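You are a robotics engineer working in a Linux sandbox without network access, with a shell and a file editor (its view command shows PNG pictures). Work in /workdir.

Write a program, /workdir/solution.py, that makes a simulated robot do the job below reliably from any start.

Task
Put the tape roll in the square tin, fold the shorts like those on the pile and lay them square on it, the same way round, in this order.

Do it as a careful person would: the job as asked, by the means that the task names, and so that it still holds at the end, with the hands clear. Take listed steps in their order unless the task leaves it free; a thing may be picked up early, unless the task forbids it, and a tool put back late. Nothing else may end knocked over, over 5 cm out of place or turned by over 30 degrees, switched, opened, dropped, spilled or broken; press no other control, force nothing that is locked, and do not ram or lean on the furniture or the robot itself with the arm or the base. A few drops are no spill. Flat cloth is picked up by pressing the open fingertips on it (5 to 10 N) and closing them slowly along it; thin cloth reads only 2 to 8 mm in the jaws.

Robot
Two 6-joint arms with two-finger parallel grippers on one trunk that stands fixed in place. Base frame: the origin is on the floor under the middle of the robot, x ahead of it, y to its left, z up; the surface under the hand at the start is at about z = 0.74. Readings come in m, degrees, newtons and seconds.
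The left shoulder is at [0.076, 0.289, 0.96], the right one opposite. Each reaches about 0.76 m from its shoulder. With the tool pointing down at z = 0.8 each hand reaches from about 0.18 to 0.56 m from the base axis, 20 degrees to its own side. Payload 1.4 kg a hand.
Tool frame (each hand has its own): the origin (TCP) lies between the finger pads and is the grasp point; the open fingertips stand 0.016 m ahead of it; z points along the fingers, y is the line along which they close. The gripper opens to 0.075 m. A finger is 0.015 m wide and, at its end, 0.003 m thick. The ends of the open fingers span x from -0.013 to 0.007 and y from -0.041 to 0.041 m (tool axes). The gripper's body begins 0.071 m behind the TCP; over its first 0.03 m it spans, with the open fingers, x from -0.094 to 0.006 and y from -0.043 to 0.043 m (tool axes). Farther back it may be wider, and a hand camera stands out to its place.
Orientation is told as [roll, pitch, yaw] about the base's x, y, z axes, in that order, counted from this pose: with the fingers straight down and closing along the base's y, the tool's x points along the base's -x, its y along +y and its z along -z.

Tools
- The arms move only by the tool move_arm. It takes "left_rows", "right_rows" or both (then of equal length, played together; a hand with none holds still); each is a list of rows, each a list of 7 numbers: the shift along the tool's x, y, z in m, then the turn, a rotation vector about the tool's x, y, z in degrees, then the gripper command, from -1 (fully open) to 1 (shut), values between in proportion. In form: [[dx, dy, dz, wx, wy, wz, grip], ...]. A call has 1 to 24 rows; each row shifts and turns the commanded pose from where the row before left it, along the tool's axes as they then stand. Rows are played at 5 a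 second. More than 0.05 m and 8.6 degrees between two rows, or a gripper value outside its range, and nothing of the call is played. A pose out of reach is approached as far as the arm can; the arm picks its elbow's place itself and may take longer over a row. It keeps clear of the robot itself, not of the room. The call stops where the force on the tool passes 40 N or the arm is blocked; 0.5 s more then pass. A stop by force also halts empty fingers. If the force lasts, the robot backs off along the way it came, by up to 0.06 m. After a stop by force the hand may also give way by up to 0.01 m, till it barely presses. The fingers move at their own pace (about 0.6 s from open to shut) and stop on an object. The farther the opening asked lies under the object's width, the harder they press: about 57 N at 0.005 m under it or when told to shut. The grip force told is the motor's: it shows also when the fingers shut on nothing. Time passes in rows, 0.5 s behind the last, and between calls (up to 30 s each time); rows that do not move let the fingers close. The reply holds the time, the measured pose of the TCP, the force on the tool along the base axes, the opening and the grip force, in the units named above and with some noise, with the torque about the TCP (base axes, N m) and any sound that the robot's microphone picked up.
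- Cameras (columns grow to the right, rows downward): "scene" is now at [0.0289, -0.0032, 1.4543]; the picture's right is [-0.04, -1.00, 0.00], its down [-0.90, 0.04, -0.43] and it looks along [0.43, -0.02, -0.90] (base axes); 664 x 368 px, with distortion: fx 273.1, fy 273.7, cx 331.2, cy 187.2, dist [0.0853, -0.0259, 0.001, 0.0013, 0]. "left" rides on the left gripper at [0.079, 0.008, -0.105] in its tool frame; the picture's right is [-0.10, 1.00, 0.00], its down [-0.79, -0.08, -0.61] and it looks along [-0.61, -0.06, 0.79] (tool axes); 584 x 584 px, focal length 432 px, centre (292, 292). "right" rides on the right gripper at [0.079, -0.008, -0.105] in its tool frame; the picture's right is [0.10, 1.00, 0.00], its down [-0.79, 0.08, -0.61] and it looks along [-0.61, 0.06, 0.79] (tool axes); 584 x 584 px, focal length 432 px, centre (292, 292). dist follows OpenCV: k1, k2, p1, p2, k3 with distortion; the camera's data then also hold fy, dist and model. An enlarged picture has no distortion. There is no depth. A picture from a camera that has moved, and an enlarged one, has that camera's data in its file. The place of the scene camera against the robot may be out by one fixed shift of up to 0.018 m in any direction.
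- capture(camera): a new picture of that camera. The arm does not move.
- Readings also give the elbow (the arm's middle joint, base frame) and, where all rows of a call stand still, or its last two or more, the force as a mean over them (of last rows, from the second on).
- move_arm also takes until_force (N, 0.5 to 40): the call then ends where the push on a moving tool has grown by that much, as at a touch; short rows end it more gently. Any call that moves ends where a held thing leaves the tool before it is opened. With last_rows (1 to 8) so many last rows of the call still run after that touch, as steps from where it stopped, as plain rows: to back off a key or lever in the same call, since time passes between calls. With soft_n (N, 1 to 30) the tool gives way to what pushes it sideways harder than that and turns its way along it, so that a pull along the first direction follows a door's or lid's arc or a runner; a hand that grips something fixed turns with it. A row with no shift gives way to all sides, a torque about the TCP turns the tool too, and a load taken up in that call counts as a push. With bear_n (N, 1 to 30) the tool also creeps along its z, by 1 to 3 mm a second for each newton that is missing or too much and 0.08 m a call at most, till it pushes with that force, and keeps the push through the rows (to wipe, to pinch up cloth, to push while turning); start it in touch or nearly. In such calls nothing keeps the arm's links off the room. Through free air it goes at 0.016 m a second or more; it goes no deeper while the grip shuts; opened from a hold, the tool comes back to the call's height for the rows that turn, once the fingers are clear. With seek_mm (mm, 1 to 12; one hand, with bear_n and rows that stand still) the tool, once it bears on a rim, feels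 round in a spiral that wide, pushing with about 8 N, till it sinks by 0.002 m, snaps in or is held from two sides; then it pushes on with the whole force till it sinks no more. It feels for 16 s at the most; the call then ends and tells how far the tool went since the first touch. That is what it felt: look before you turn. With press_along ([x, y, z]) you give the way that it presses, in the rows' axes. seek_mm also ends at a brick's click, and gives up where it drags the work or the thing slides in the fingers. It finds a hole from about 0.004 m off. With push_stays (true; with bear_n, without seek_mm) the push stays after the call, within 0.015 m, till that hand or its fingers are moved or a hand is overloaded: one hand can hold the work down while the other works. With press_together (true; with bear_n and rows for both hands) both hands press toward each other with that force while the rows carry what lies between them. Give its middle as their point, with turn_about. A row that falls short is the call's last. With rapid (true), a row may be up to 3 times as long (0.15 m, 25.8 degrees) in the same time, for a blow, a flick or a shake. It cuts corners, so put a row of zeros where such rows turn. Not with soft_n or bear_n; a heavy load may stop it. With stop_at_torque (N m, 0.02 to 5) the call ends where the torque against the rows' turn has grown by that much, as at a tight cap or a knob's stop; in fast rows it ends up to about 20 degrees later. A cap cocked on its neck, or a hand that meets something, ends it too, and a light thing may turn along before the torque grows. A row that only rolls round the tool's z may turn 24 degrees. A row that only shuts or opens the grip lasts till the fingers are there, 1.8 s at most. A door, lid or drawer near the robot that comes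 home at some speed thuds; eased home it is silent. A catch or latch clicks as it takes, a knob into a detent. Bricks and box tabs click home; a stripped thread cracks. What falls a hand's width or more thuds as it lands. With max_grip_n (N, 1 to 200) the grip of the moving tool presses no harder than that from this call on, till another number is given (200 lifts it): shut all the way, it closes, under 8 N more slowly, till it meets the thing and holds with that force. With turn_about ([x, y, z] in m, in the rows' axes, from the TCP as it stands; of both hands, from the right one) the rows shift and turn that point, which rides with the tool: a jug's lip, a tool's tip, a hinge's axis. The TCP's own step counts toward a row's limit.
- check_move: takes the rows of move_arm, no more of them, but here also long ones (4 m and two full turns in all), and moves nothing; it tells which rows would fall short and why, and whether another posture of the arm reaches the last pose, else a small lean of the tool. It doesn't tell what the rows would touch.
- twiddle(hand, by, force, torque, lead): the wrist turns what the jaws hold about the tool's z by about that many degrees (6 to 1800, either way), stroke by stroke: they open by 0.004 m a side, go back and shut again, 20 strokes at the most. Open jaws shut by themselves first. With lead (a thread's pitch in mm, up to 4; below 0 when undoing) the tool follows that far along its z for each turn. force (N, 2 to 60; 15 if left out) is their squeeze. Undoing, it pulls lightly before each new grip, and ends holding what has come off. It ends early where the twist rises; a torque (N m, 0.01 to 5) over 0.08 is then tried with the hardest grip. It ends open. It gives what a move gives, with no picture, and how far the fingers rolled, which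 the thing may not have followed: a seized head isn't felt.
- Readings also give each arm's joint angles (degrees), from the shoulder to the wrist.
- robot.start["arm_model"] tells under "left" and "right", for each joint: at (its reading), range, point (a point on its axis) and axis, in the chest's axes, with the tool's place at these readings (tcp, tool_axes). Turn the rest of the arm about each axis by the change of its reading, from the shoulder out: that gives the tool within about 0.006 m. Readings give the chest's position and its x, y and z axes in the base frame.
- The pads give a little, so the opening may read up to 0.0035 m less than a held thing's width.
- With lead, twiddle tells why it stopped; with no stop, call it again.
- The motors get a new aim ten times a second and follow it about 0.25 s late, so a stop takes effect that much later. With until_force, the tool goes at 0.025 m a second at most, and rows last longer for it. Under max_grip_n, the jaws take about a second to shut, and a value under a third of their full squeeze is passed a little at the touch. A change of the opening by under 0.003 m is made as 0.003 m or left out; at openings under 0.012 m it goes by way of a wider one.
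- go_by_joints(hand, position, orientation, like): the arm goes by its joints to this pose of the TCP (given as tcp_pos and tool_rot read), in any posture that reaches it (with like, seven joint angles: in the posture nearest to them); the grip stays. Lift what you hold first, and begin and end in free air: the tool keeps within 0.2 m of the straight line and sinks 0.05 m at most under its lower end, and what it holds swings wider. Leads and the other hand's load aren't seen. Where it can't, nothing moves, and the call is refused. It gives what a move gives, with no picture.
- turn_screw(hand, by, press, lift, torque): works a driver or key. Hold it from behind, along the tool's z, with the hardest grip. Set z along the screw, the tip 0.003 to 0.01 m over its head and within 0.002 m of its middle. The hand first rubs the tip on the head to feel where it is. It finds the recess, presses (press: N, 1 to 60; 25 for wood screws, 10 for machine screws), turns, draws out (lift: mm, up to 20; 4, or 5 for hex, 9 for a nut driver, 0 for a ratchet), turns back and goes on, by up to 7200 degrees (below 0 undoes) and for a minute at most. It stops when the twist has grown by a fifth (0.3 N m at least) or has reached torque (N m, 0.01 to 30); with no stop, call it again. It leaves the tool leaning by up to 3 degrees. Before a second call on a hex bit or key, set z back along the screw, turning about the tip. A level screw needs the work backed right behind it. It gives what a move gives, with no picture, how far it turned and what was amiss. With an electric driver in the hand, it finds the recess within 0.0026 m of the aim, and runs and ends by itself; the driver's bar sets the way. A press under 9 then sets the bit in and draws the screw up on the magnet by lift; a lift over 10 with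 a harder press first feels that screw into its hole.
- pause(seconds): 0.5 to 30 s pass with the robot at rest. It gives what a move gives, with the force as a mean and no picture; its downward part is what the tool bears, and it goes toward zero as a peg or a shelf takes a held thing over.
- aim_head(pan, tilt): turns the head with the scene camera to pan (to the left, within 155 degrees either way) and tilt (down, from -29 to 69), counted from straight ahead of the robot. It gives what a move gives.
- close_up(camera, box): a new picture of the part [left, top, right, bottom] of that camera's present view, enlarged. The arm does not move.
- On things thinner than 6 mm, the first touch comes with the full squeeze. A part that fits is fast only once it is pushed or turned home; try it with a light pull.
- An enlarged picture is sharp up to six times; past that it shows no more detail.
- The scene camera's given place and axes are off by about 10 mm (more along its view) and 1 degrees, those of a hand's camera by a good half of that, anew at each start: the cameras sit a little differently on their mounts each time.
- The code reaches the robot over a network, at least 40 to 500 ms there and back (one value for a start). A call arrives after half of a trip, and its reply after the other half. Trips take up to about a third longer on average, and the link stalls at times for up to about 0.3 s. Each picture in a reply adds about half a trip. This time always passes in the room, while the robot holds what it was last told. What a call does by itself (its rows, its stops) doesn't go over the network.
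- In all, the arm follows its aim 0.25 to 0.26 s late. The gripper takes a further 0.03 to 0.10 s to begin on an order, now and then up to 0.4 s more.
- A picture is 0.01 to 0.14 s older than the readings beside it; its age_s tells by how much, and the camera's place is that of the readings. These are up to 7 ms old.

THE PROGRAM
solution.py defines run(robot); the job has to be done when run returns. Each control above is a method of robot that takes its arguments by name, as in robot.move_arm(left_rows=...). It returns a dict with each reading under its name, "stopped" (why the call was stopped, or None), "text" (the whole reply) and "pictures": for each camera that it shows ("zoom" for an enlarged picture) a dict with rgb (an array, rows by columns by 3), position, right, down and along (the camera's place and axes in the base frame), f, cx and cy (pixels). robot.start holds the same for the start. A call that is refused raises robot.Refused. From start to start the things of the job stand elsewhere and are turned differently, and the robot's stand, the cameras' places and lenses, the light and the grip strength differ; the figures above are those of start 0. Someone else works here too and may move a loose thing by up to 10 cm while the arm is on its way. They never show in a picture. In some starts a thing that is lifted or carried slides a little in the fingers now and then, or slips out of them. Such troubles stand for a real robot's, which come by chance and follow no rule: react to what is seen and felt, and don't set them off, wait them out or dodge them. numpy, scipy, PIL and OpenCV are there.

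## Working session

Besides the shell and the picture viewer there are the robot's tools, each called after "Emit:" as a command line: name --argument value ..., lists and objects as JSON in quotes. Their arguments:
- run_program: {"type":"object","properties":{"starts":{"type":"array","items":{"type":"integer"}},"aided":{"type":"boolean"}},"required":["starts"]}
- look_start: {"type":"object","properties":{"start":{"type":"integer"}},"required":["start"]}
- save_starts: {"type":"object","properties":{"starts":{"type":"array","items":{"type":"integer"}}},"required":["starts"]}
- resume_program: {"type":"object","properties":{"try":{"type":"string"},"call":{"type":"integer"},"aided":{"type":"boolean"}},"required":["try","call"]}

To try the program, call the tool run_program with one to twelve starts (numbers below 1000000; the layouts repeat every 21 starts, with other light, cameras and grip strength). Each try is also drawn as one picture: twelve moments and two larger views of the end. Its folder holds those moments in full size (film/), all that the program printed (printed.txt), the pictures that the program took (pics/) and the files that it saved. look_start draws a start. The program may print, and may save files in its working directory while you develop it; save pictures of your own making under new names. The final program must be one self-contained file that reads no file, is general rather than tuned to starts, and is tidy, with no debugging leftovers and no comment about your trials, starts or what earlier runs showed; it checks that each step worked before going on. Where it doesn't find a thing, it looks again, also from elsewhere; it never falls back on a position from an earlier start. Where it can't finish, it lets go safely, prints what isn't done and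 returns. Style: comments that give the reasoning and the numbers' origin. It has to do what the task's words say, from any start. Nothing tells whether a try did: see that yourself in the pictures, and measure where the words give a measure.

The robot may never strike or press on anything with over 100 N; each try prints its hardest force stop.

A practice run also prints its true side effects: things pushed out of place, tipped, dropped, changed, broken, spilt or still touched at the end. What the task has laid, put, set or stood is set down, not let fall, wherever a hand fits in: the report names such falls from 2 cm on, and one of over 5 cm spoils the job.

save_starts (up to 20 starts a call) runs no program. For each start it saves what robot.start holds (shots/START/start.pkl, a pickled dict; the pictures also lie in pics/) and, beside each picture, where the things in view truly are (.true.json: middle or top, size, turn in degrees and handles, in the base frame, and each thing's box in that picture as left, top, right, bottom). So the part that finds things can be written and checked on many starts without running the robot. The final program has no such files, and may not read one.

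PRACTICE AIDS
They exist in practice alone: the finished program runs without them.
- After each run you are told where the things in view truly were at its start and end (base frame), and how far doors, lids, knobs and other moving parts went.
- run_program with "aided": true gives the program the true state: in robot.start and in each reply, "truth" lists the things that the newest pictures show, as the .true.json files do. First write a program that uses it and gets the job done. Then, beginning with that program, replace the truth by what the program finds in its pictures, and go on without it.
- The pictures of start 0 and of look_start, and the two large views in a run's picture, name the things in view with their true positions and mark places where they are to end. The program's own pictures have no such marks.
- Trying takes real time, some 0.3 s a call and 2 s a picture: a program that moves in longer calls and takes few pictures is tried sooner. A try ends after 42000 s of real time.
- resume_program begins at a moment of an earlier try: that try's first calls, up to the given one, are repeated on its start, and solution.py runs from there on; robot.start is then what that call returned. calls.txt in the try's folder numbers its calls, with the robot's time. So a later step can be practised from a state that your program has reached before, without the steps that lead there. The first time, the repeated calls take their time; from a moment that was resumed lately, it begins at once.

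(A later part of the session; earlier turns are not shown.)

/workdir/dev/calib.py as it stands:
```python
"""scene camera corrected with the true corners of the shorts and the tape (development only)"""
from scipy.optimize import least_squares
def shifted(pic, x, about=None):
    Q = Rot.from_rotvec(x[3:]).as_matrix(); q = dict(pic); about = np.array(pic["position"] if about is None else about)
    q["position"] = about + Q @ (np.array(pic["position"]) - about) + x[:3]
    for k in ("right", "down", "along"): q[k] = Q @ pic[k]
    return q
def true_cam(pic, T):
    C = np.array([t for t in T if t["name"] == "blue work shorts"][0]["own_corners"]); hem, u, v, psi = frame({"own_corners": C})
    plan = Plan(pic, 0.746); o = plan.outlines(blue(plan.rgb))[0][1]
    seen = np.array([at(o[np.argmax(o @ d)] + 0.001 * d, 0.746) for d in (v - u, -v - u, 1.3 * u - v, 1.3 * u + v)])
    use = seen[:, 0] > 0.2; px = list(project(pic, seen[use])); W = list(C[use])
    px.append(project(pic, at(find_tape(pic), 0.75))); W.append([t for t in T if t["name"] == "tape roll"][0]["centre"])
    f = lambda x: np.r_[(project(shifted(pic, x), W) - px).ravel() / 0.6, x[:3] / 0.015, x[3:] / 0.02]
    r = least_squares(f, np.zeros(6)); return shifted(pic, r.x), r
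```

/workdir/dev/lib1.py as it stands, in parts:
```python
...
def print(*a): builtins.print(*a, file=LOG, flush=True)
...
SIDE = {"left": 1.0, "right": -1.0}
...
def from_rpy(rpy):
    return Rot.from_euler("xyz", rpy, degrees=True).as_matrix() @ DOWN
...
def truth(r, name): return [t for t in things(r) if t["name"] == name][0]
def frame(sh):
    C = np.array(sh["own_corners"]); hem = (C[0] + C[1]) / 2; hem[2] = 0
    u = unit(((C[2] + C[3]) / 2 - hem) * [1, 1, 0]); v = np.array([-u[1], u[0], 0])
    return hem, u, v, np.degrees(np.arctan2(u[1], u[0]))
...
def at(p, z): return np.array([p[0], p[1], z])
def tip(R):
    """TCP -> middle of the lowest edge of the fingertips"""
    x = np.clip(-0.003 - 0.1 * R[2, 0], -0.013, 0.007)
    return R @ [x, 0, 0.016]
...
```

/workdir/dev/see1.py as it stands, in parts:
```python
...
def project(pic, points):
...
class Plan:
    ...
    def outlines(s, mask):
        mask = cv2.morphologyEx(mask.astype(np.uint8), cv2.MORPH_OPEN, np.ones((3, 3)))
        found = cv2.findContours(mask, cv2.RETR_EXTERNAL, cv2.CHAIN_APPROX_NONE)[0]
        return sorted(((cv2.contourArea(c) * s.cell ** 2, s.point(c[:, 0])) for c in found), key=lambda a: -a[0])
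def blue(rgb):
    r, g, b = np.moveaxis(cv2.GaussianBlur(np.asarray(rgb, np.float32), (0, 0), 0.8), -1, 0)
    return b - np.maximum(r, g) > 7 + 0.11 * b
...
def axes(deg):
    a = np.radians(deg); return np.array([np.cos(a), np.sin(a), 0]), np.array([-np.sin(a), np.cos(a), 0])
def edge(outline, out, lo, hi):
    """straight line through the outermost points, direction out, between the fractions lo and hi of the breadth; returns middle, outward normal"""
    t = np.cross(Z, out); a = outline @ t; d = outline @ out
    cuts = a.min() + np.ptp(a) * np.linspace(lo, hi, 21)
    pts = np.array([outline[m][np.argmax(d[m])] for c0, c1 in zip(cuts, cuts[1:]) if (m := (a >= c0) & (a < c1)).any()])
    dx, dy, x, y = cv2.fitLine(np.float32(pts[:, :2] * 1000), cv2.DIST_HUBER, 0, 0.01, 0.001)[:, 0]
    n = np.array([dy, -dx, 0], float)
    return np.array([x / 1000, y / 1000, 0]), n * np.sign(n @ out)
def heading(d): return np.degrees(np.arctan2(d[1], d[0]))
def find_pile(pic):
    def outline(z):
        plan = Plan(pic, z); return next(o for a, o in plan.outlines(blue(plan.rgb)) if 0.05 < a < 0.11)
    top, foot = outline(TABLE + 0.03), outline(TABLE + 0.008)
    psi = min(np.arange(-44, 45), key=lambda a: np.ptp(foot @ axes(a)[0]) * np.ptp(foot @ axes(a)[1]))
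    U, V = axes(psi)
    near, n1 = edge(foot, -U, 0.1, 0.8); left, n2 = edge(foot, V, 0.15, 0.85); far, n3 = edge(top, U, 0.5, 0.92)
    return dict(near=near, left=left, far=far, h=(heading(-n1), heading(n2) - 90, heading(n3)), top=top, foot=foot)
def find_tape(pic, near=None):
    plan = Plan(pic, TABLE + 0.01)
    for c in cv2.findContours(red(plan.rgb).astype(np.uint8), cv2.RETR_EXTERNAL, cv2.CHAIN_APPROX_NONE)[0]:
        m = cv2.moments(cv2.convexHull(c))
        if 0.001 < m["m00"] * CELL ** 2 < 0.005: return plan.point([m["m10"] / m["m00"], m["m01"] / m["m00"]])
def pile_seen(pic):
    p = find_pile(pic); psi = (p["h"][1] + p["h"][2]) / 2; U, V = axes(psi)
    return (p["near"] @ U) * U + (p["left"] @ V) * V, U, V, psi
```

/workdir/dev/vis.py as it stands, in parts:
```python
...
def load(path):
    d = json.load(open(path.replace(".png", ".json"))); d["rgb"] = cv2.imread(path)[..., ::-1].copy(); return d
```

View /workdir/m0.png

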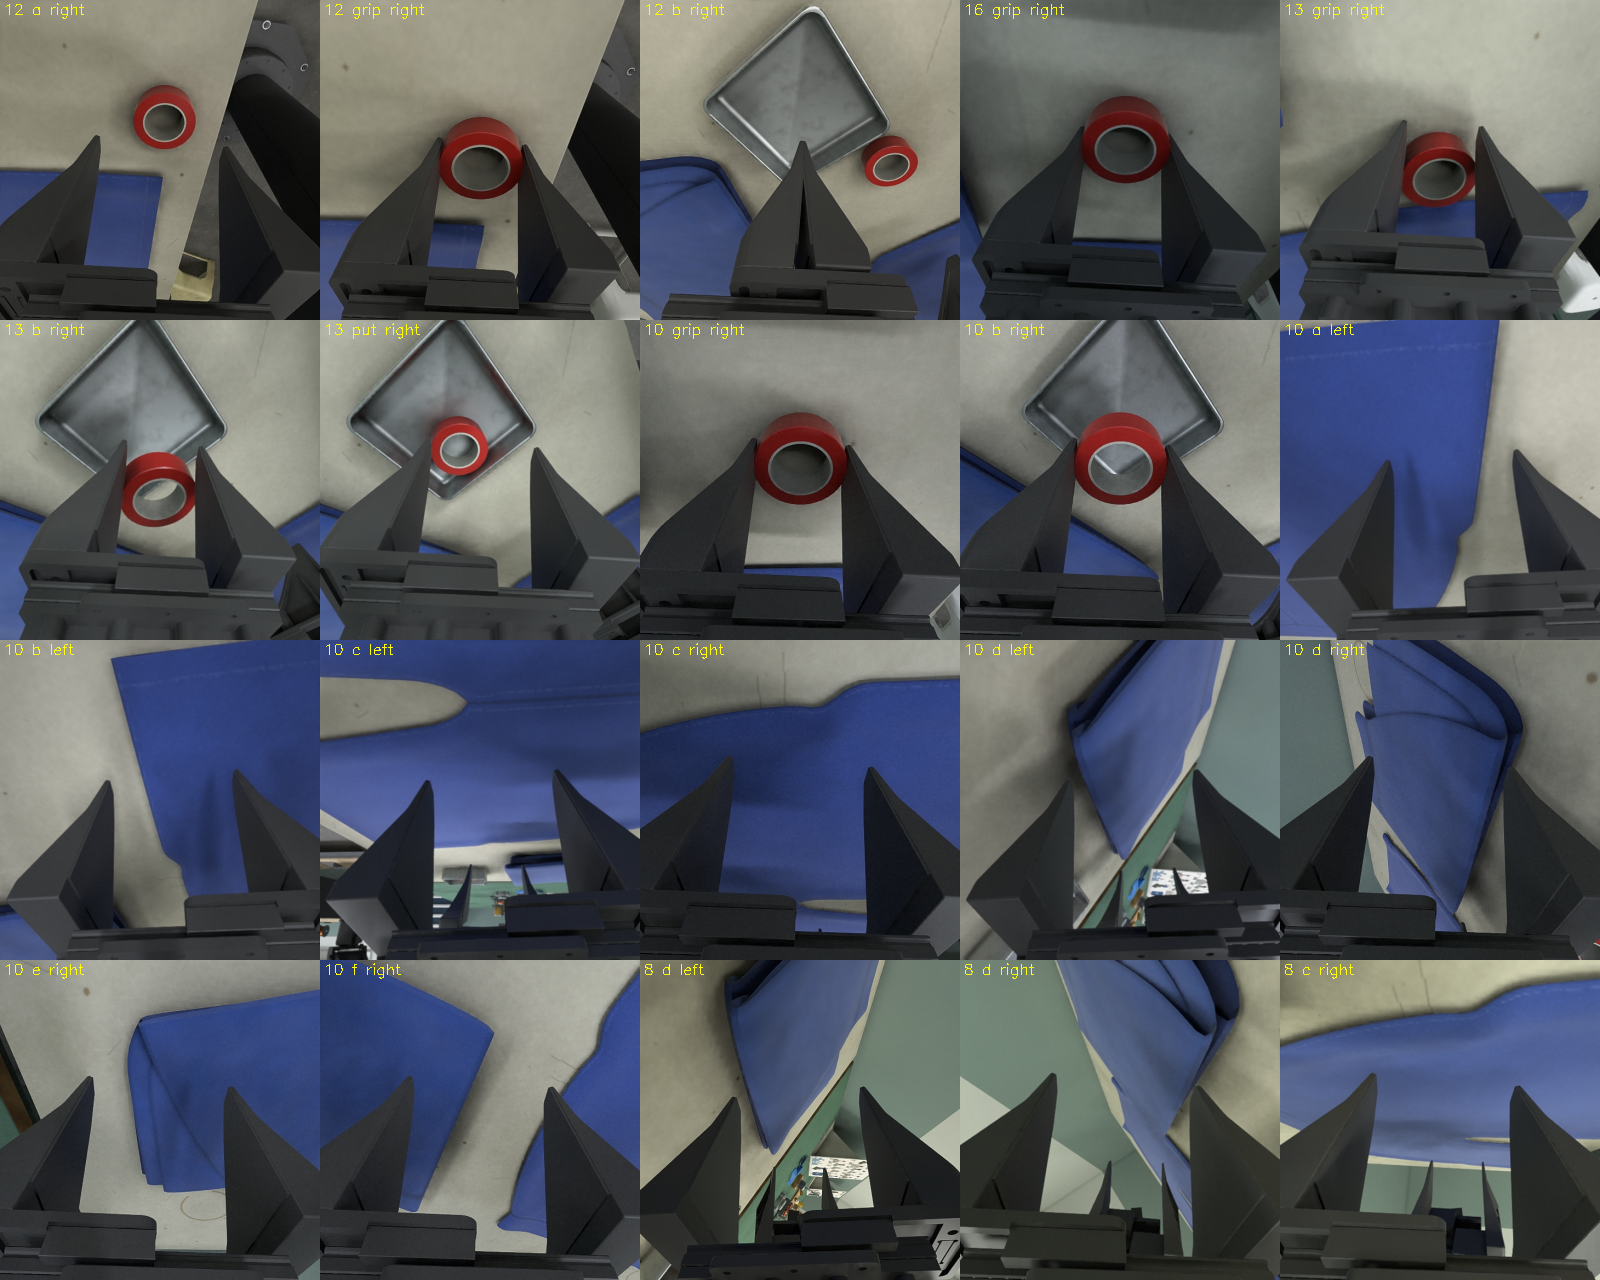

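```bash
cd /workdir; cat >> dev/see1.py <<'E'
from scipy.spatial import cKDTree
from scipy.optimize import least_squares
from scipy.ndimage import map_coordinates
def find_shorts(pic):
    plan = Plan(pic, TABLE + 0.005); o = plan.outlines(blue(plan.rgb))[0][1]
    far, n = edge(o, np.array([1.0, 0, 0]), 0.38, 0.62)
    upper = o[(far - o) @ n < 0.4][::3]; tree = cKDTree(o)
    def mirrored(x):
        v = axes(x[0])[1]; return tree.query(upper - 2 * np.outer(upper @ v - x[1] / 200, v))[0]
    v = axes(heading(n))[1]
    x = least_squares(mirrored, [heading(n), 100 * ((upper @ v).max() + (upper @ v).min())], loss="soft_l1", f_scale=0.003).x
    u, v = axes(x[0]); a, c = o @ u, o @ v - x[1] / 200
    waist = np.median(a[(abs(c) < 0.15) & (a > a.max() - 0.04)]); hem = np.percentile(a[a < a.min() + 0.012], 50)
    crotch = a[(abs(c) < 0.02) & (a < waist - 0.1)].max()
    origin = hem * u + x[1] / 200 * v
    return dict(origin=origin, u=u, v=v, psi=x[0], length=waist - hem, crotch=crotch - hem, outline=o, own=np.c_[a - hem, c])
def half_width(sh, a): return np.abs(sh["own"][abs(sh["own"][:, 0] - a) < 0.004, 1]).max()
E
cat > dev/t2.py <<'E'
import json,glob
exec(open('dev/lib1.py').read()+open('dev/see1.py').read()+open('dev/calib.py').read()); print=builtins.print
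rows=[]
for s in list(range(8,20))+list(range(21,31)):
    if s>20:
        v=pickle.load(open(f'runs/003_start{s}/views.pkl','rb')); T=sum([x['truth'] for x in v.values()],[]); pic=v['scene']['pictures']['scene']
    else:
        D=pickle.load(open(f'runs/013_start{s}/data.pkl','rb')); T=D['start']; pic=D['park','scene']['pic']
    sh=find_shorts(pic); hem,u,v,psi=frame(truth({'truth':T},'blue work shorts')); tp=find_tape(pic); tt=at(truth({'truth':T},'tape roll')['centre'],0)
    p=find_pile(pic); o,U,V,pp=pile_seen(pic)
    r=[sh['psi']-psi,*((sh['origin']-hem)[:2]*100),*((tp-tt)[:2]*100),((tp-sh['origin'])@sh['v'])/((tt-hem)@v),100*((tp-sh['origin'])@sh['u']-(tt-hem)@u),sh['length']*100,sh['crotch']*100,*[half_width(sh,a)*100 for a in (0.02,0.07,0.2,0.215,0.23,0.45)],(p['far']-o)@U*100,-((p['foot']-o)@V).min()*100]
    rows.append(r); print(s,' '.join(f'{x:6.2f}' for x in r))
print('  ',' '.join(f'{x:6.2f}' for x in np.mean(rows,0)));print('  ',' '.join(f'{x:6.2f}' for x in np.std(rows,0))); print(np.mean(rows,0)[5])
E
python3 dev/t2.py
```

```text
8   0.34  -0.28  -1.68  -0.42  -1.23   0.99  -0.24  46.89  18.48  31.20  30.68  28.08  27.95  27.78  19.54  25.23  30.87
9   0.44   1.05  -0.54   1.12  -0.45   1.00  -0.22  47.56  18.67  31.24  30.84  28.35  28.32  28.06  19.79  26.08  30.81
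10  -0.17  -0.12   2.27  -0.19   0.93   1.03   0.13  49.08  19.26  32.68  32.18  29.71  29.48  29.42  21.10  26.33  31.40
11   0.11   1.62   0.64   1.27   0.49   1.00  -0.42  47.85  18.88  31.33  31.00  28.46  28.33  28.13  19.84  25.74  30.59
12  -0.24   0.67   0.65   0.29   0.41   1.01  -0.25  47.61  18.81  31.70  31.13  28.55  28.55  28.24  19.87  24.94  31.01
13  -0.49   0.85   0.58   0.26   0.88   0.99  -0.28  47.31  18.40  31.04  30.60  28.19  28.07  27.79  19.69  25.71  30.48
14   0.99   0.50  -0.06   1.06   0.39   0.99  -0.17  48.06  18.71  31.24  30.85  28.23  28.25  28.07  19.83  26.18  31.25
15  -0.03  -1.99   0.02  -2.31   1.27   0.97  -0.58  45.47  18.16  30.63  30.13  27.50  27.37  27.09  19.07  24.32  29.40
16   1.08  -1.44  -1.32  -0.88   0.07   0.97  -0.33  45.93  18.07  30.63  29.98  27.57  27.28  27.18  19.10  24.83  30.40
17   0.46  -1.65  -1.75  -1.77  -0.05   0.96  -0.72  45.42  17.98  30.40  29.79  27.33  27.12  26.87  18.89  24.49  29.75
18   0.13   1.76  -2.37   1.96  -3.17   1.02   0.12  48.89  19.19  31.73  31.24  28.71  28.68  28.65  20.37  26.81  32.37
19  -0.05  -1.23  -0.49  -1.86   0.45   0.98  -0.52  45.46  18.07  30.74  30.15  27.53  27.38  27.11  19.00  23.74  29.82
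21  -0.65  -1.55   0.13  -2.43   1.01   0.98  -0.51  45.35  18.14  30.89  30.31  27.68  27.40  27.27  19.13  23.73  28.92
22   0.41   1.32   0.66   1.19   1.47   0.98  -0.42  46.21  18.22  30.91  30.50  27.84  27.77  27.54  19.43  24.39  29.56
23   0.47  -0.81   1.13  -0.88   1.73   0.99  -0.49  46.55  18.35  31.35  30.82  28.15  28.06  27.82  19.56  24.96  29.95
24  -0.84  -2.29   2.03  -2.81   0.78   1.03   0.19  48.05  19.15  32.43  32.03  29.27  29.21  29.10  20.34  25.36  30.30
25   0.63  -1.38  -1.05  -1.28  -0.10   0.98  -0.39  46.37  18.18  30.96  30.48  27.78  27.78  27.48  19.46  24.73  30.43
26   0.53   1.07  -0.03   0.81   0.90   0.98  -0.71  46.53  18.40  30.93  30.35  27.86  27.75  27.57  19.45  24.77  30.15
27  -0.53  -0.20  -0.55  -0.89   0.07   0.98  -0.27  46.29  18.37  30.92  30.48  27.86  27.74  27.53  19.25  24.77  29.84
28  -0.78   0.21  -0.35  -1.29   0.69   0.97  -0.73  45.27  18.16  30.42  29.87  27.32  27.12  26.89  19.01  23.68  28.82
29   0.98  -0.60  -0.44  -0.72   0.91   0.97  -0.39  45.78  18.15  30.49  29.99  27.44  27.27  27.13  19.14  24.34  29.84
30   0.07   0.06   0.11  -0.02   0.51   0.99  -0.14  46.87  18.47  31.21  30.65  28.17  28.03  27.77  19.63  25.56  30.28
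     0.13  -0.20  -0.11  -0.45   0.36   0.99  -0.33  46.76  18.47  31.14  30.64  28.07  27.95  27.75  19.57  25.03  30.28
     0.55   1.19   1.12   1.31   1.00   0.02   0.25   1.13   0.38   0.57   0.61   0.59   0.63   0.66   0.52   0.85   0.80
0.9886839711512557
```

```bash
cd /workdir; cat > dev/t3.py <<'E'
import json,glob
exec(open('dev/lib1.py').read()+open('dev/see1.py').read()+open('dev/calib.py').read()); print=builtins.print
ims=[]
for s in range(0,20):
    st=pickle.load(open(f'shots/{s}/start.pkl','rb'))
    for h in SIDE:
        pic=st['pictures'][h]; p,R=np.array(st[h+'_tcp_pos']),from_rpy(st[h+'_tool_rot'])
        im=pic['rgb'].copy()
        for x in (-0.013,0.007):
            for y in (-0.039,0.039):
                cv2.circle(im,tuple(project(pic,p+R@[x,y,0.016]).round().astype(int).tolist()),3,(255,0,0) if x>0 else (0,255,0),-1)
        if s<3: print(h,np.round(R.T@(pic['position']-p),4),np.round(R.T@pic['along'],3),pic['f'],pic['cx'],pic['cy'],pic.get('dist'))
        ims.append(im[190:340,130:460])
cv2.imwrite('m0.png',np.vstack([np.hstack(ims[i:i+4]) for i in range(0,32,4)])[...,::-1])
E
python3 dev/t3.py
```

```text
left [ 0.0795  0.0059 -0.1037] [-0.609 -0.059  0.791] 432.0 292.0 292.0 None
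right [ 0.0789 -0.0083 -0.1051] [-0.609  0.061  0.791] 432.0 292.0 292.0 None
left [ 0.0791  0.0063 -0.1037] [-0.609 -0.06   0.791] 432.0 292.0 292.0 None
right [ 0.0789 -0.0078 -0.1047] [-0.608  0.059  0.792] 432.0 292.0 292.0 None
left [ 0.0793  0.0063 -0.104 ] [-0.609 -0.058  0.791] 432.0 292.0 292.0 None
right [ 0.0792 -0.0081 -0.105 ] [-0.61  0.06  0.79] 432.0 292.0 292.0 None
```

View /workdir/m0.png

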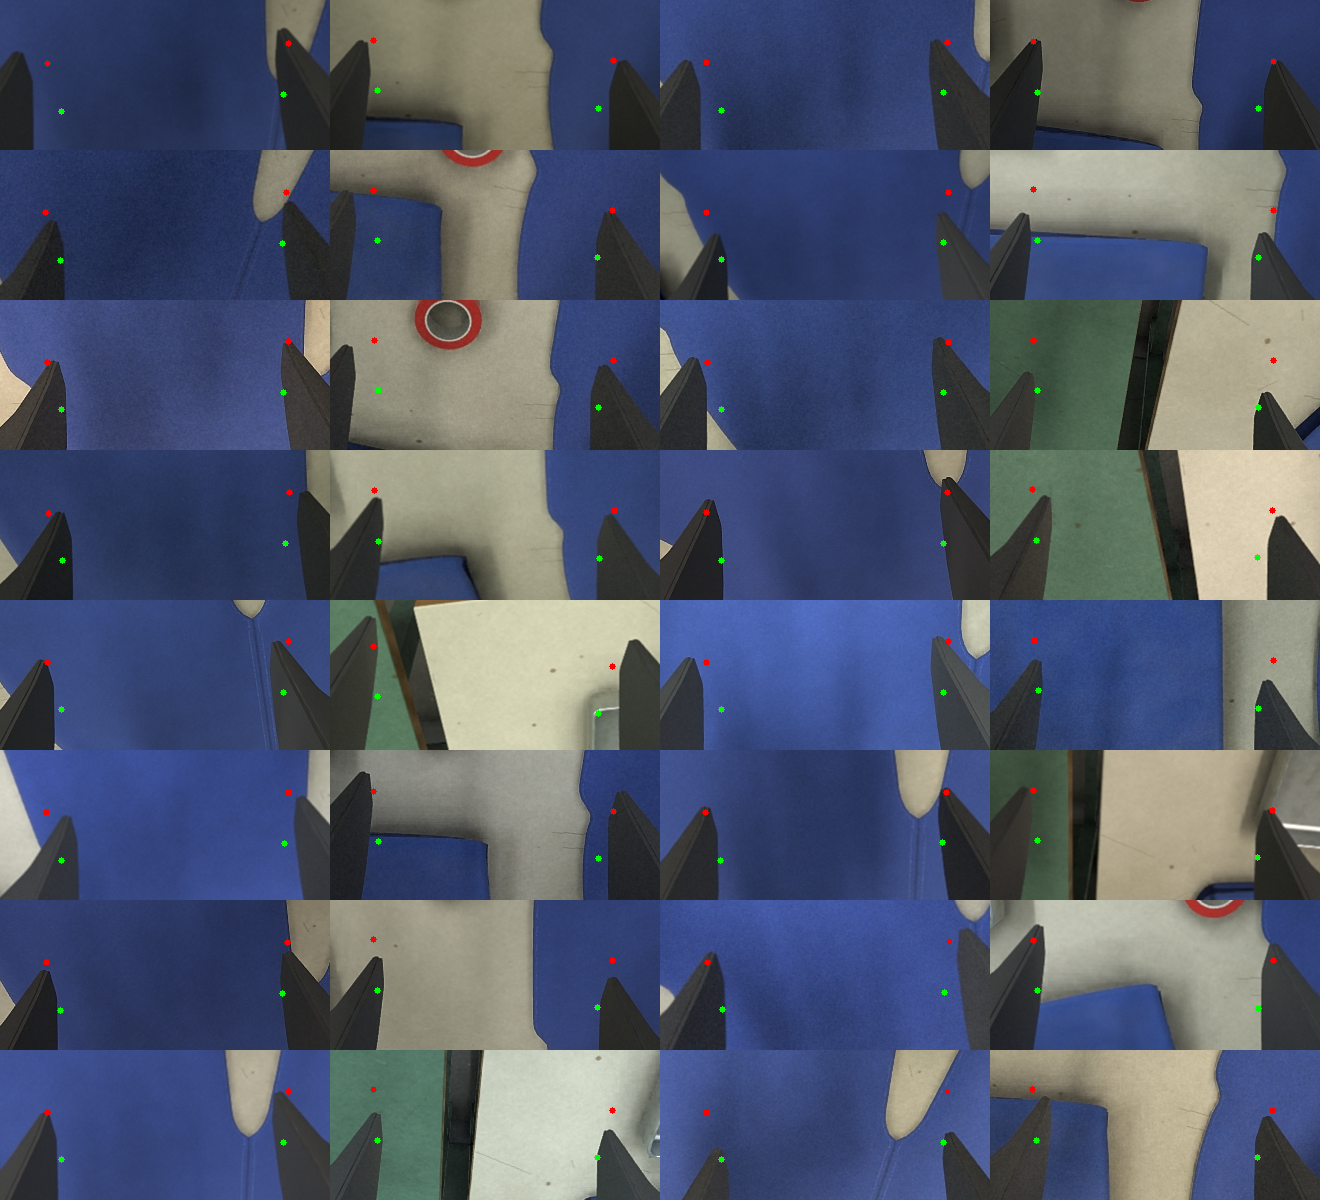

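```bash
cd /workdir; cat >> dev/see1.py <<'E'
def ground(pic, px, z):
    px = np.asarray(px, float)
    d = np.asarray(pic["along"]) + np.outer((px[:, 0] - pic["cx"]) / pic["f"], pic["right"]) + np.outer((px[:, 1] - pic["cy"]) / pic["f"], pic["down"])
    return pic["position"] + d * ((z - pic["position"][2]) / np.minimum(d[:, 2], -1e-3))[:, None]
def moved(pic, shift, turn=(0, 0, 0), about=(0, 0, 0)):
    Q = Rot.from_rotvec(turn).as_matrix()
    return {**pic, "position": about + Q @ (np.asarray(pic["position"]) - about) + shift, **{k: Q @ pic[k] for k in ("right", "down", "along")}}
def mount_error(pic, p, R):
    tips = np.array([p + R @ [0.007, y, 0.016] for y in (-0.039, 0.039)]); guess = project(pic, tips).astype(int)
    grey = cv2.GaussianBlur(np.asarray(pic["rgb"], np.float32).max(-1), (0, 0), 1.2); cloth = cv2.medianBlur(blue(pic["rgb"]).astype(np.uint8), 5) > 0; seen = []
    for (x, y), s in zip(guess, (-1, 1)):
        seed = (y + 150, x + s * 35)
        dark = (grey < 1.3 * np.median(grey[seed[0] - 8:seed[0] + 8, seed[1] - 8:seed[1] + 8]) + 30) & ~cloth
        labels = cv2.connectedComponents(cv2.morphologyEx(dark.astype(np.uint8), cv2.MORPH_OPEN, np.ones((7, 7))))[1]
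        rows, cols = np.nonzero(labels[y - 60:y + 60, x - 50:x + 50] == labels[seed])
        if not labels[seed] or not len(rows) or rows.min() == 0: return None
        seen.append([x - 50 + cols[rows < rows.min() + 4].mean(), y - 60 + rows.min() - 1])
    fit = least_squares(lambda d: (project(moved(pic, R @ d), tips) - seen).ravel(), np.zeros(3), x_scale=0.01)
    return fit.x if np.abs(fit.fun).max() < 6 else None
def cloth_edge(pic, p, R, width=0.075):
    cloth = cv2.medianBlur(blue(pic["rgb"]).astype(np.uint8), 7)
    free = np.zeros_like(cloth); free[4:-110, 4:-4] = 1
    for s in (-1, 1):
        y = width / 2
        corners = [[0.007, y, 0.016], [0.007, y + 0.004, 0.016], [-0.05, y, -0.06], [0.007, y, -0.04], [0.007, y + 0.028, -0.045]]
        hull = cv2.convexHull(project(pic, [p + R @ (np.array(c) * [1, s, 1]) for c in corners]).astype(np.int32))
        cv2.fillPoly(free, [hull], 0); cv2.polylines(free, [hull], True, 0, 30)
    rows, cols = np.nonzero((cv2.dilate(cloth, np.ones((3, 3))) - cloth) & free)
    return np.c_[cols, rows][::4], free
def register(pic, p, R, outline, z, lean=0.06, height=0.006):
    px, free = cloth_edge(pic, p, R); about = p + tip(R)
    px = px[np.linalg.norm(ground(pic, px, z) - about, axis=1) < 0.25]
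    tree = cKDTree(outline[:, :2])
    g = ground(pic, px, z); w = 1 / (0.002 + 0.03 * np.linalg.norm(g - about, axis=1))
    def cost(x): return np.r_[np.sqrt(np.log1p((tree.query(ground(moved(pic, x[:3], x[3:], about), px, z)[:, :2])[0] * w) ** 2)), x[:2] / 0.02, x[2] / height, x[3:] / lean]
    steps = np.arange(-0.04, 0.041, 0.005)
    starts = sorted(([dx, dy, 0, 0, 0, a] for dx in steps for dy in steps for a in (-0.07, 0, 0.07)), key=lambda x: np.sum(cost(np.array(x)) ** 2))
    fit = min((least_squares(cost, x, x_scale=[0.01] * 3 + [0.05] * 3, diff_step=None) for x in starts[:40:8]), key=lambda f: f.cost)
    return fit.x, np.mean(fit.fun[:-6] < 0.8), len(px)
def smooth(o):
    from scipy.ndimage import gaussian_filter1d
    o = gaussian_filter1d(o, 1.2, axis=0, mode="wrap"); n = np.roll(o, -1, 0)
    return np.concatenate([o + (n - o) * t for t in (0, 0.25, 0.5, 0.75)])
E
cat > dev/t3.py <<'E'
import json,glob
exec(open('dev/lib1.py').read()+open('dev/see1.py').read()+open('dev/calib.py').read()); print=builtins.print
np.set_printoptions(suppress=True,linewidth=200)
D=pickle.load(open(f'runs/013_start12/data.pkl','rb')); sh=find_shorts(D['park','scene']['pic'])
own=sh['own']*[0.473/sh['length'],0.315/half_width(sh,0.02)]+[0.0035,0]; np.save('dev/own.npy',own)
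ims=[]
for s in range(8,20):
    D=pickle.load(open(f'runs/013_start{s}/data.pkl','rb')); hem,u,v,psi=frame(truth({'truth':D['start']},'blue work shorts'))
    O=smooth(hem+own[:,:1]*u+own[:,1:]*v)
    M={h:[mount_error(D[t,h]['pic'],*D[t,h]['pose'][h]) for t in ts] for h,ts in (('left','ab'),('right','ce'))}
    o=f"{s} "
    for h in M: o+=' '.join('None' if m is None else str(np.round(m*1000).astype(int)) for m in M[h])+' '
    print(o); o='   '
    for t,h in (('a','left'),('b','left'),('c','left'),('c','right')):
        p,R=D[t,h]['pose'][h]; pic=moved(D[t,h]['pic'],R@next(m for m in M[h] if m is not None))
        x,f,n=register(pic,p,R,O,0.745); o+=f"{t}{h[0]} {np.round(x[:3]*1000).astype(int)}{np.round(np.degrees(x[3:])).astype(int)} {f:.2f} | "
        if s<12:
            im=pic['rgb'].copy(); px,free=cloth_edge(pic,p,R); im[free==0,1]+=40
            for q in project(moved(pic,x[:3],x[3:],p+tip(R)),O+0.745*Z)[::3]:
                if abs(q).max()<1000: cv2.circle(im,tuple(q.astype(int).tolist()),1,(255,0,0),-1)
            ims.append(cv2.resize(im,(380,380)))
    print(o)
cv2.imwrite('m0.png',np.vstack([np.hstack(ims[i:i+4]) for i in range(0,12,4)])[...,::-1])
E
time python3 dev/t3.py
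```

```text
8 [ 1  3 -3] [ 1  3 -2] [-14  -1   8] [-14  -2   7] 
   al [8 5 0][ 0 -3  5] 1.00 | bl [ 1 -3 -2][-1  0  4] 0.92 | cl [ 2  8 15][0 1 5] 1.00 | cr [ 0 -5  0][-1  0  0] 1.00 | 
9 [-4  4  4] [-4  3  3] [ 8 -1  1] [8 0 0] 
   al [  1 -11   0][-1 -3  2] 1.00 | bl [13 10 -6][4 6 1] 0.80 | cl [ 4 12 16][1 3 4] 0.99 | cr [-1 -3  3][-1 -1 -1] 1.00 | 
10 [ 3 -5 -1] [ 3 -5 -2] [-10   1   7] [-10   1   6] 
   al [ 11 -16  -2][-2  0  0] 0.97 | bl [ 6 14 -3][1 2 0] 0.91 | cl [ 6  9 13][1 3 2] 0.99 | cr [-1 -2  0][-1  1 -2] 1.00 | 
11 [-1  0  0] [-1  0  0] [-2  2  3] [-2  2  3] 
   al [  8 -16  -2][-1  1  1] 1.00 | bl [ 7 11 -2][1 2 1] 0.89 | cl [ 4  7 15][2 3 4] 1.00 | cr [-2  3  1][ 1 -1  2] 1.00 | 
12 [2 0 4] [2 0 3] [ 5 -1  2] [ 5 -1  3] 
   al [ 8 -2 -1][-1 -1  2] 1.00 | bl [ 8  3 -1][3 3 1] 0.90 | cl [ 5  6 13][1 1 3] 1.00 | cr [-1 -2  0][-1  0  0] 1.00 | 
13 [-6 -4  5] [-6 -4  5] [-4  0 -4] [-3  0 -4] 
   al [  9 -10  -1][ 0  0 -4] 1.00 | bl [21 10 -7][ 7  5 -4] 0.76 | cl [ 4 10 11][-5 -5  2] 1.00 | cr [-16 -39   0][14  4 -4] 0.78 | 
14 [ 2  3 -2] [ 2  2 -2] [7 0 3] [ 7 -1  2] 
   al [  6 -16  -2][-1  1  1] 1.00 | bl [ 9 13 -4][4 3 0] 0.85 | cl [-1 13 10][-6 -2  6] 1.00 | cr [-3  2  0][-1  0  0] 1.00 | 
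15 [13  0  3] [13 -1  4] [ 7 -1 -7] [ 7 -2 -7] 
   al [ 6 -4  1][ 0 -1  1] 1.00 | bl [ 2 -9  0][8 1 0] 0.79 | cl [3 0 6][-5  2  0] 1.00 | cr [-10  -5  10][ 7 -9 -3] 0.81 | 
16 [4 1 1] [4 0 1] [ 0 -3  0] [ 0 -3 -2] 
   al [ 5 -8 -2][-1  1 -4] 1.00 | bl [29  9 -9][ 6  5 -5] 0.77 | cl [6 7 6][-5 -1 -2] 1.00 | cr [ -3   7 -10][13 10  4] 0.64 | 
17 [1 3 6] [1 3 6] [ 6 -1 -6] [ 6 -1 -6] 
   al [14  1  1][-1 -2  2] 1.00 | bl [-4 -7  0][-2  0  2] 1.00 | cl [ 7  5 19][ 1 -1  2] 1.00 | cr [-3  5  0][ 8 -7  3] 0.82 | 
18 [-6  3  4] [-6  3  4] [ 0  1 -3] [ 2  1 -3] 
   al [  5 -13  -2][-1  1 -3] 1.00 | bl [ 7 21 -4][ 4 -1 -3] 0.91 | cl [ 3 12  7][-5 -2  2] 0.99 | cr [1 0 2][10  7  4] 0.86 | 
19 [ 5 -4  3] [ 5 -4  3] [3 6 9] [3 6 8] 
   al [ 11 -14   0][-1  1 -1] 1.00 | bl [ 4  9 -2][ 0  1 -1] 1.00 | cl [ 7  3 12][-1  1  1] 1.00 | cr [-7 -8  5][ 1  2 -5] 1.00 | 
real	0m35.334s
user	0m35.313s
sys	0m0.157s
```

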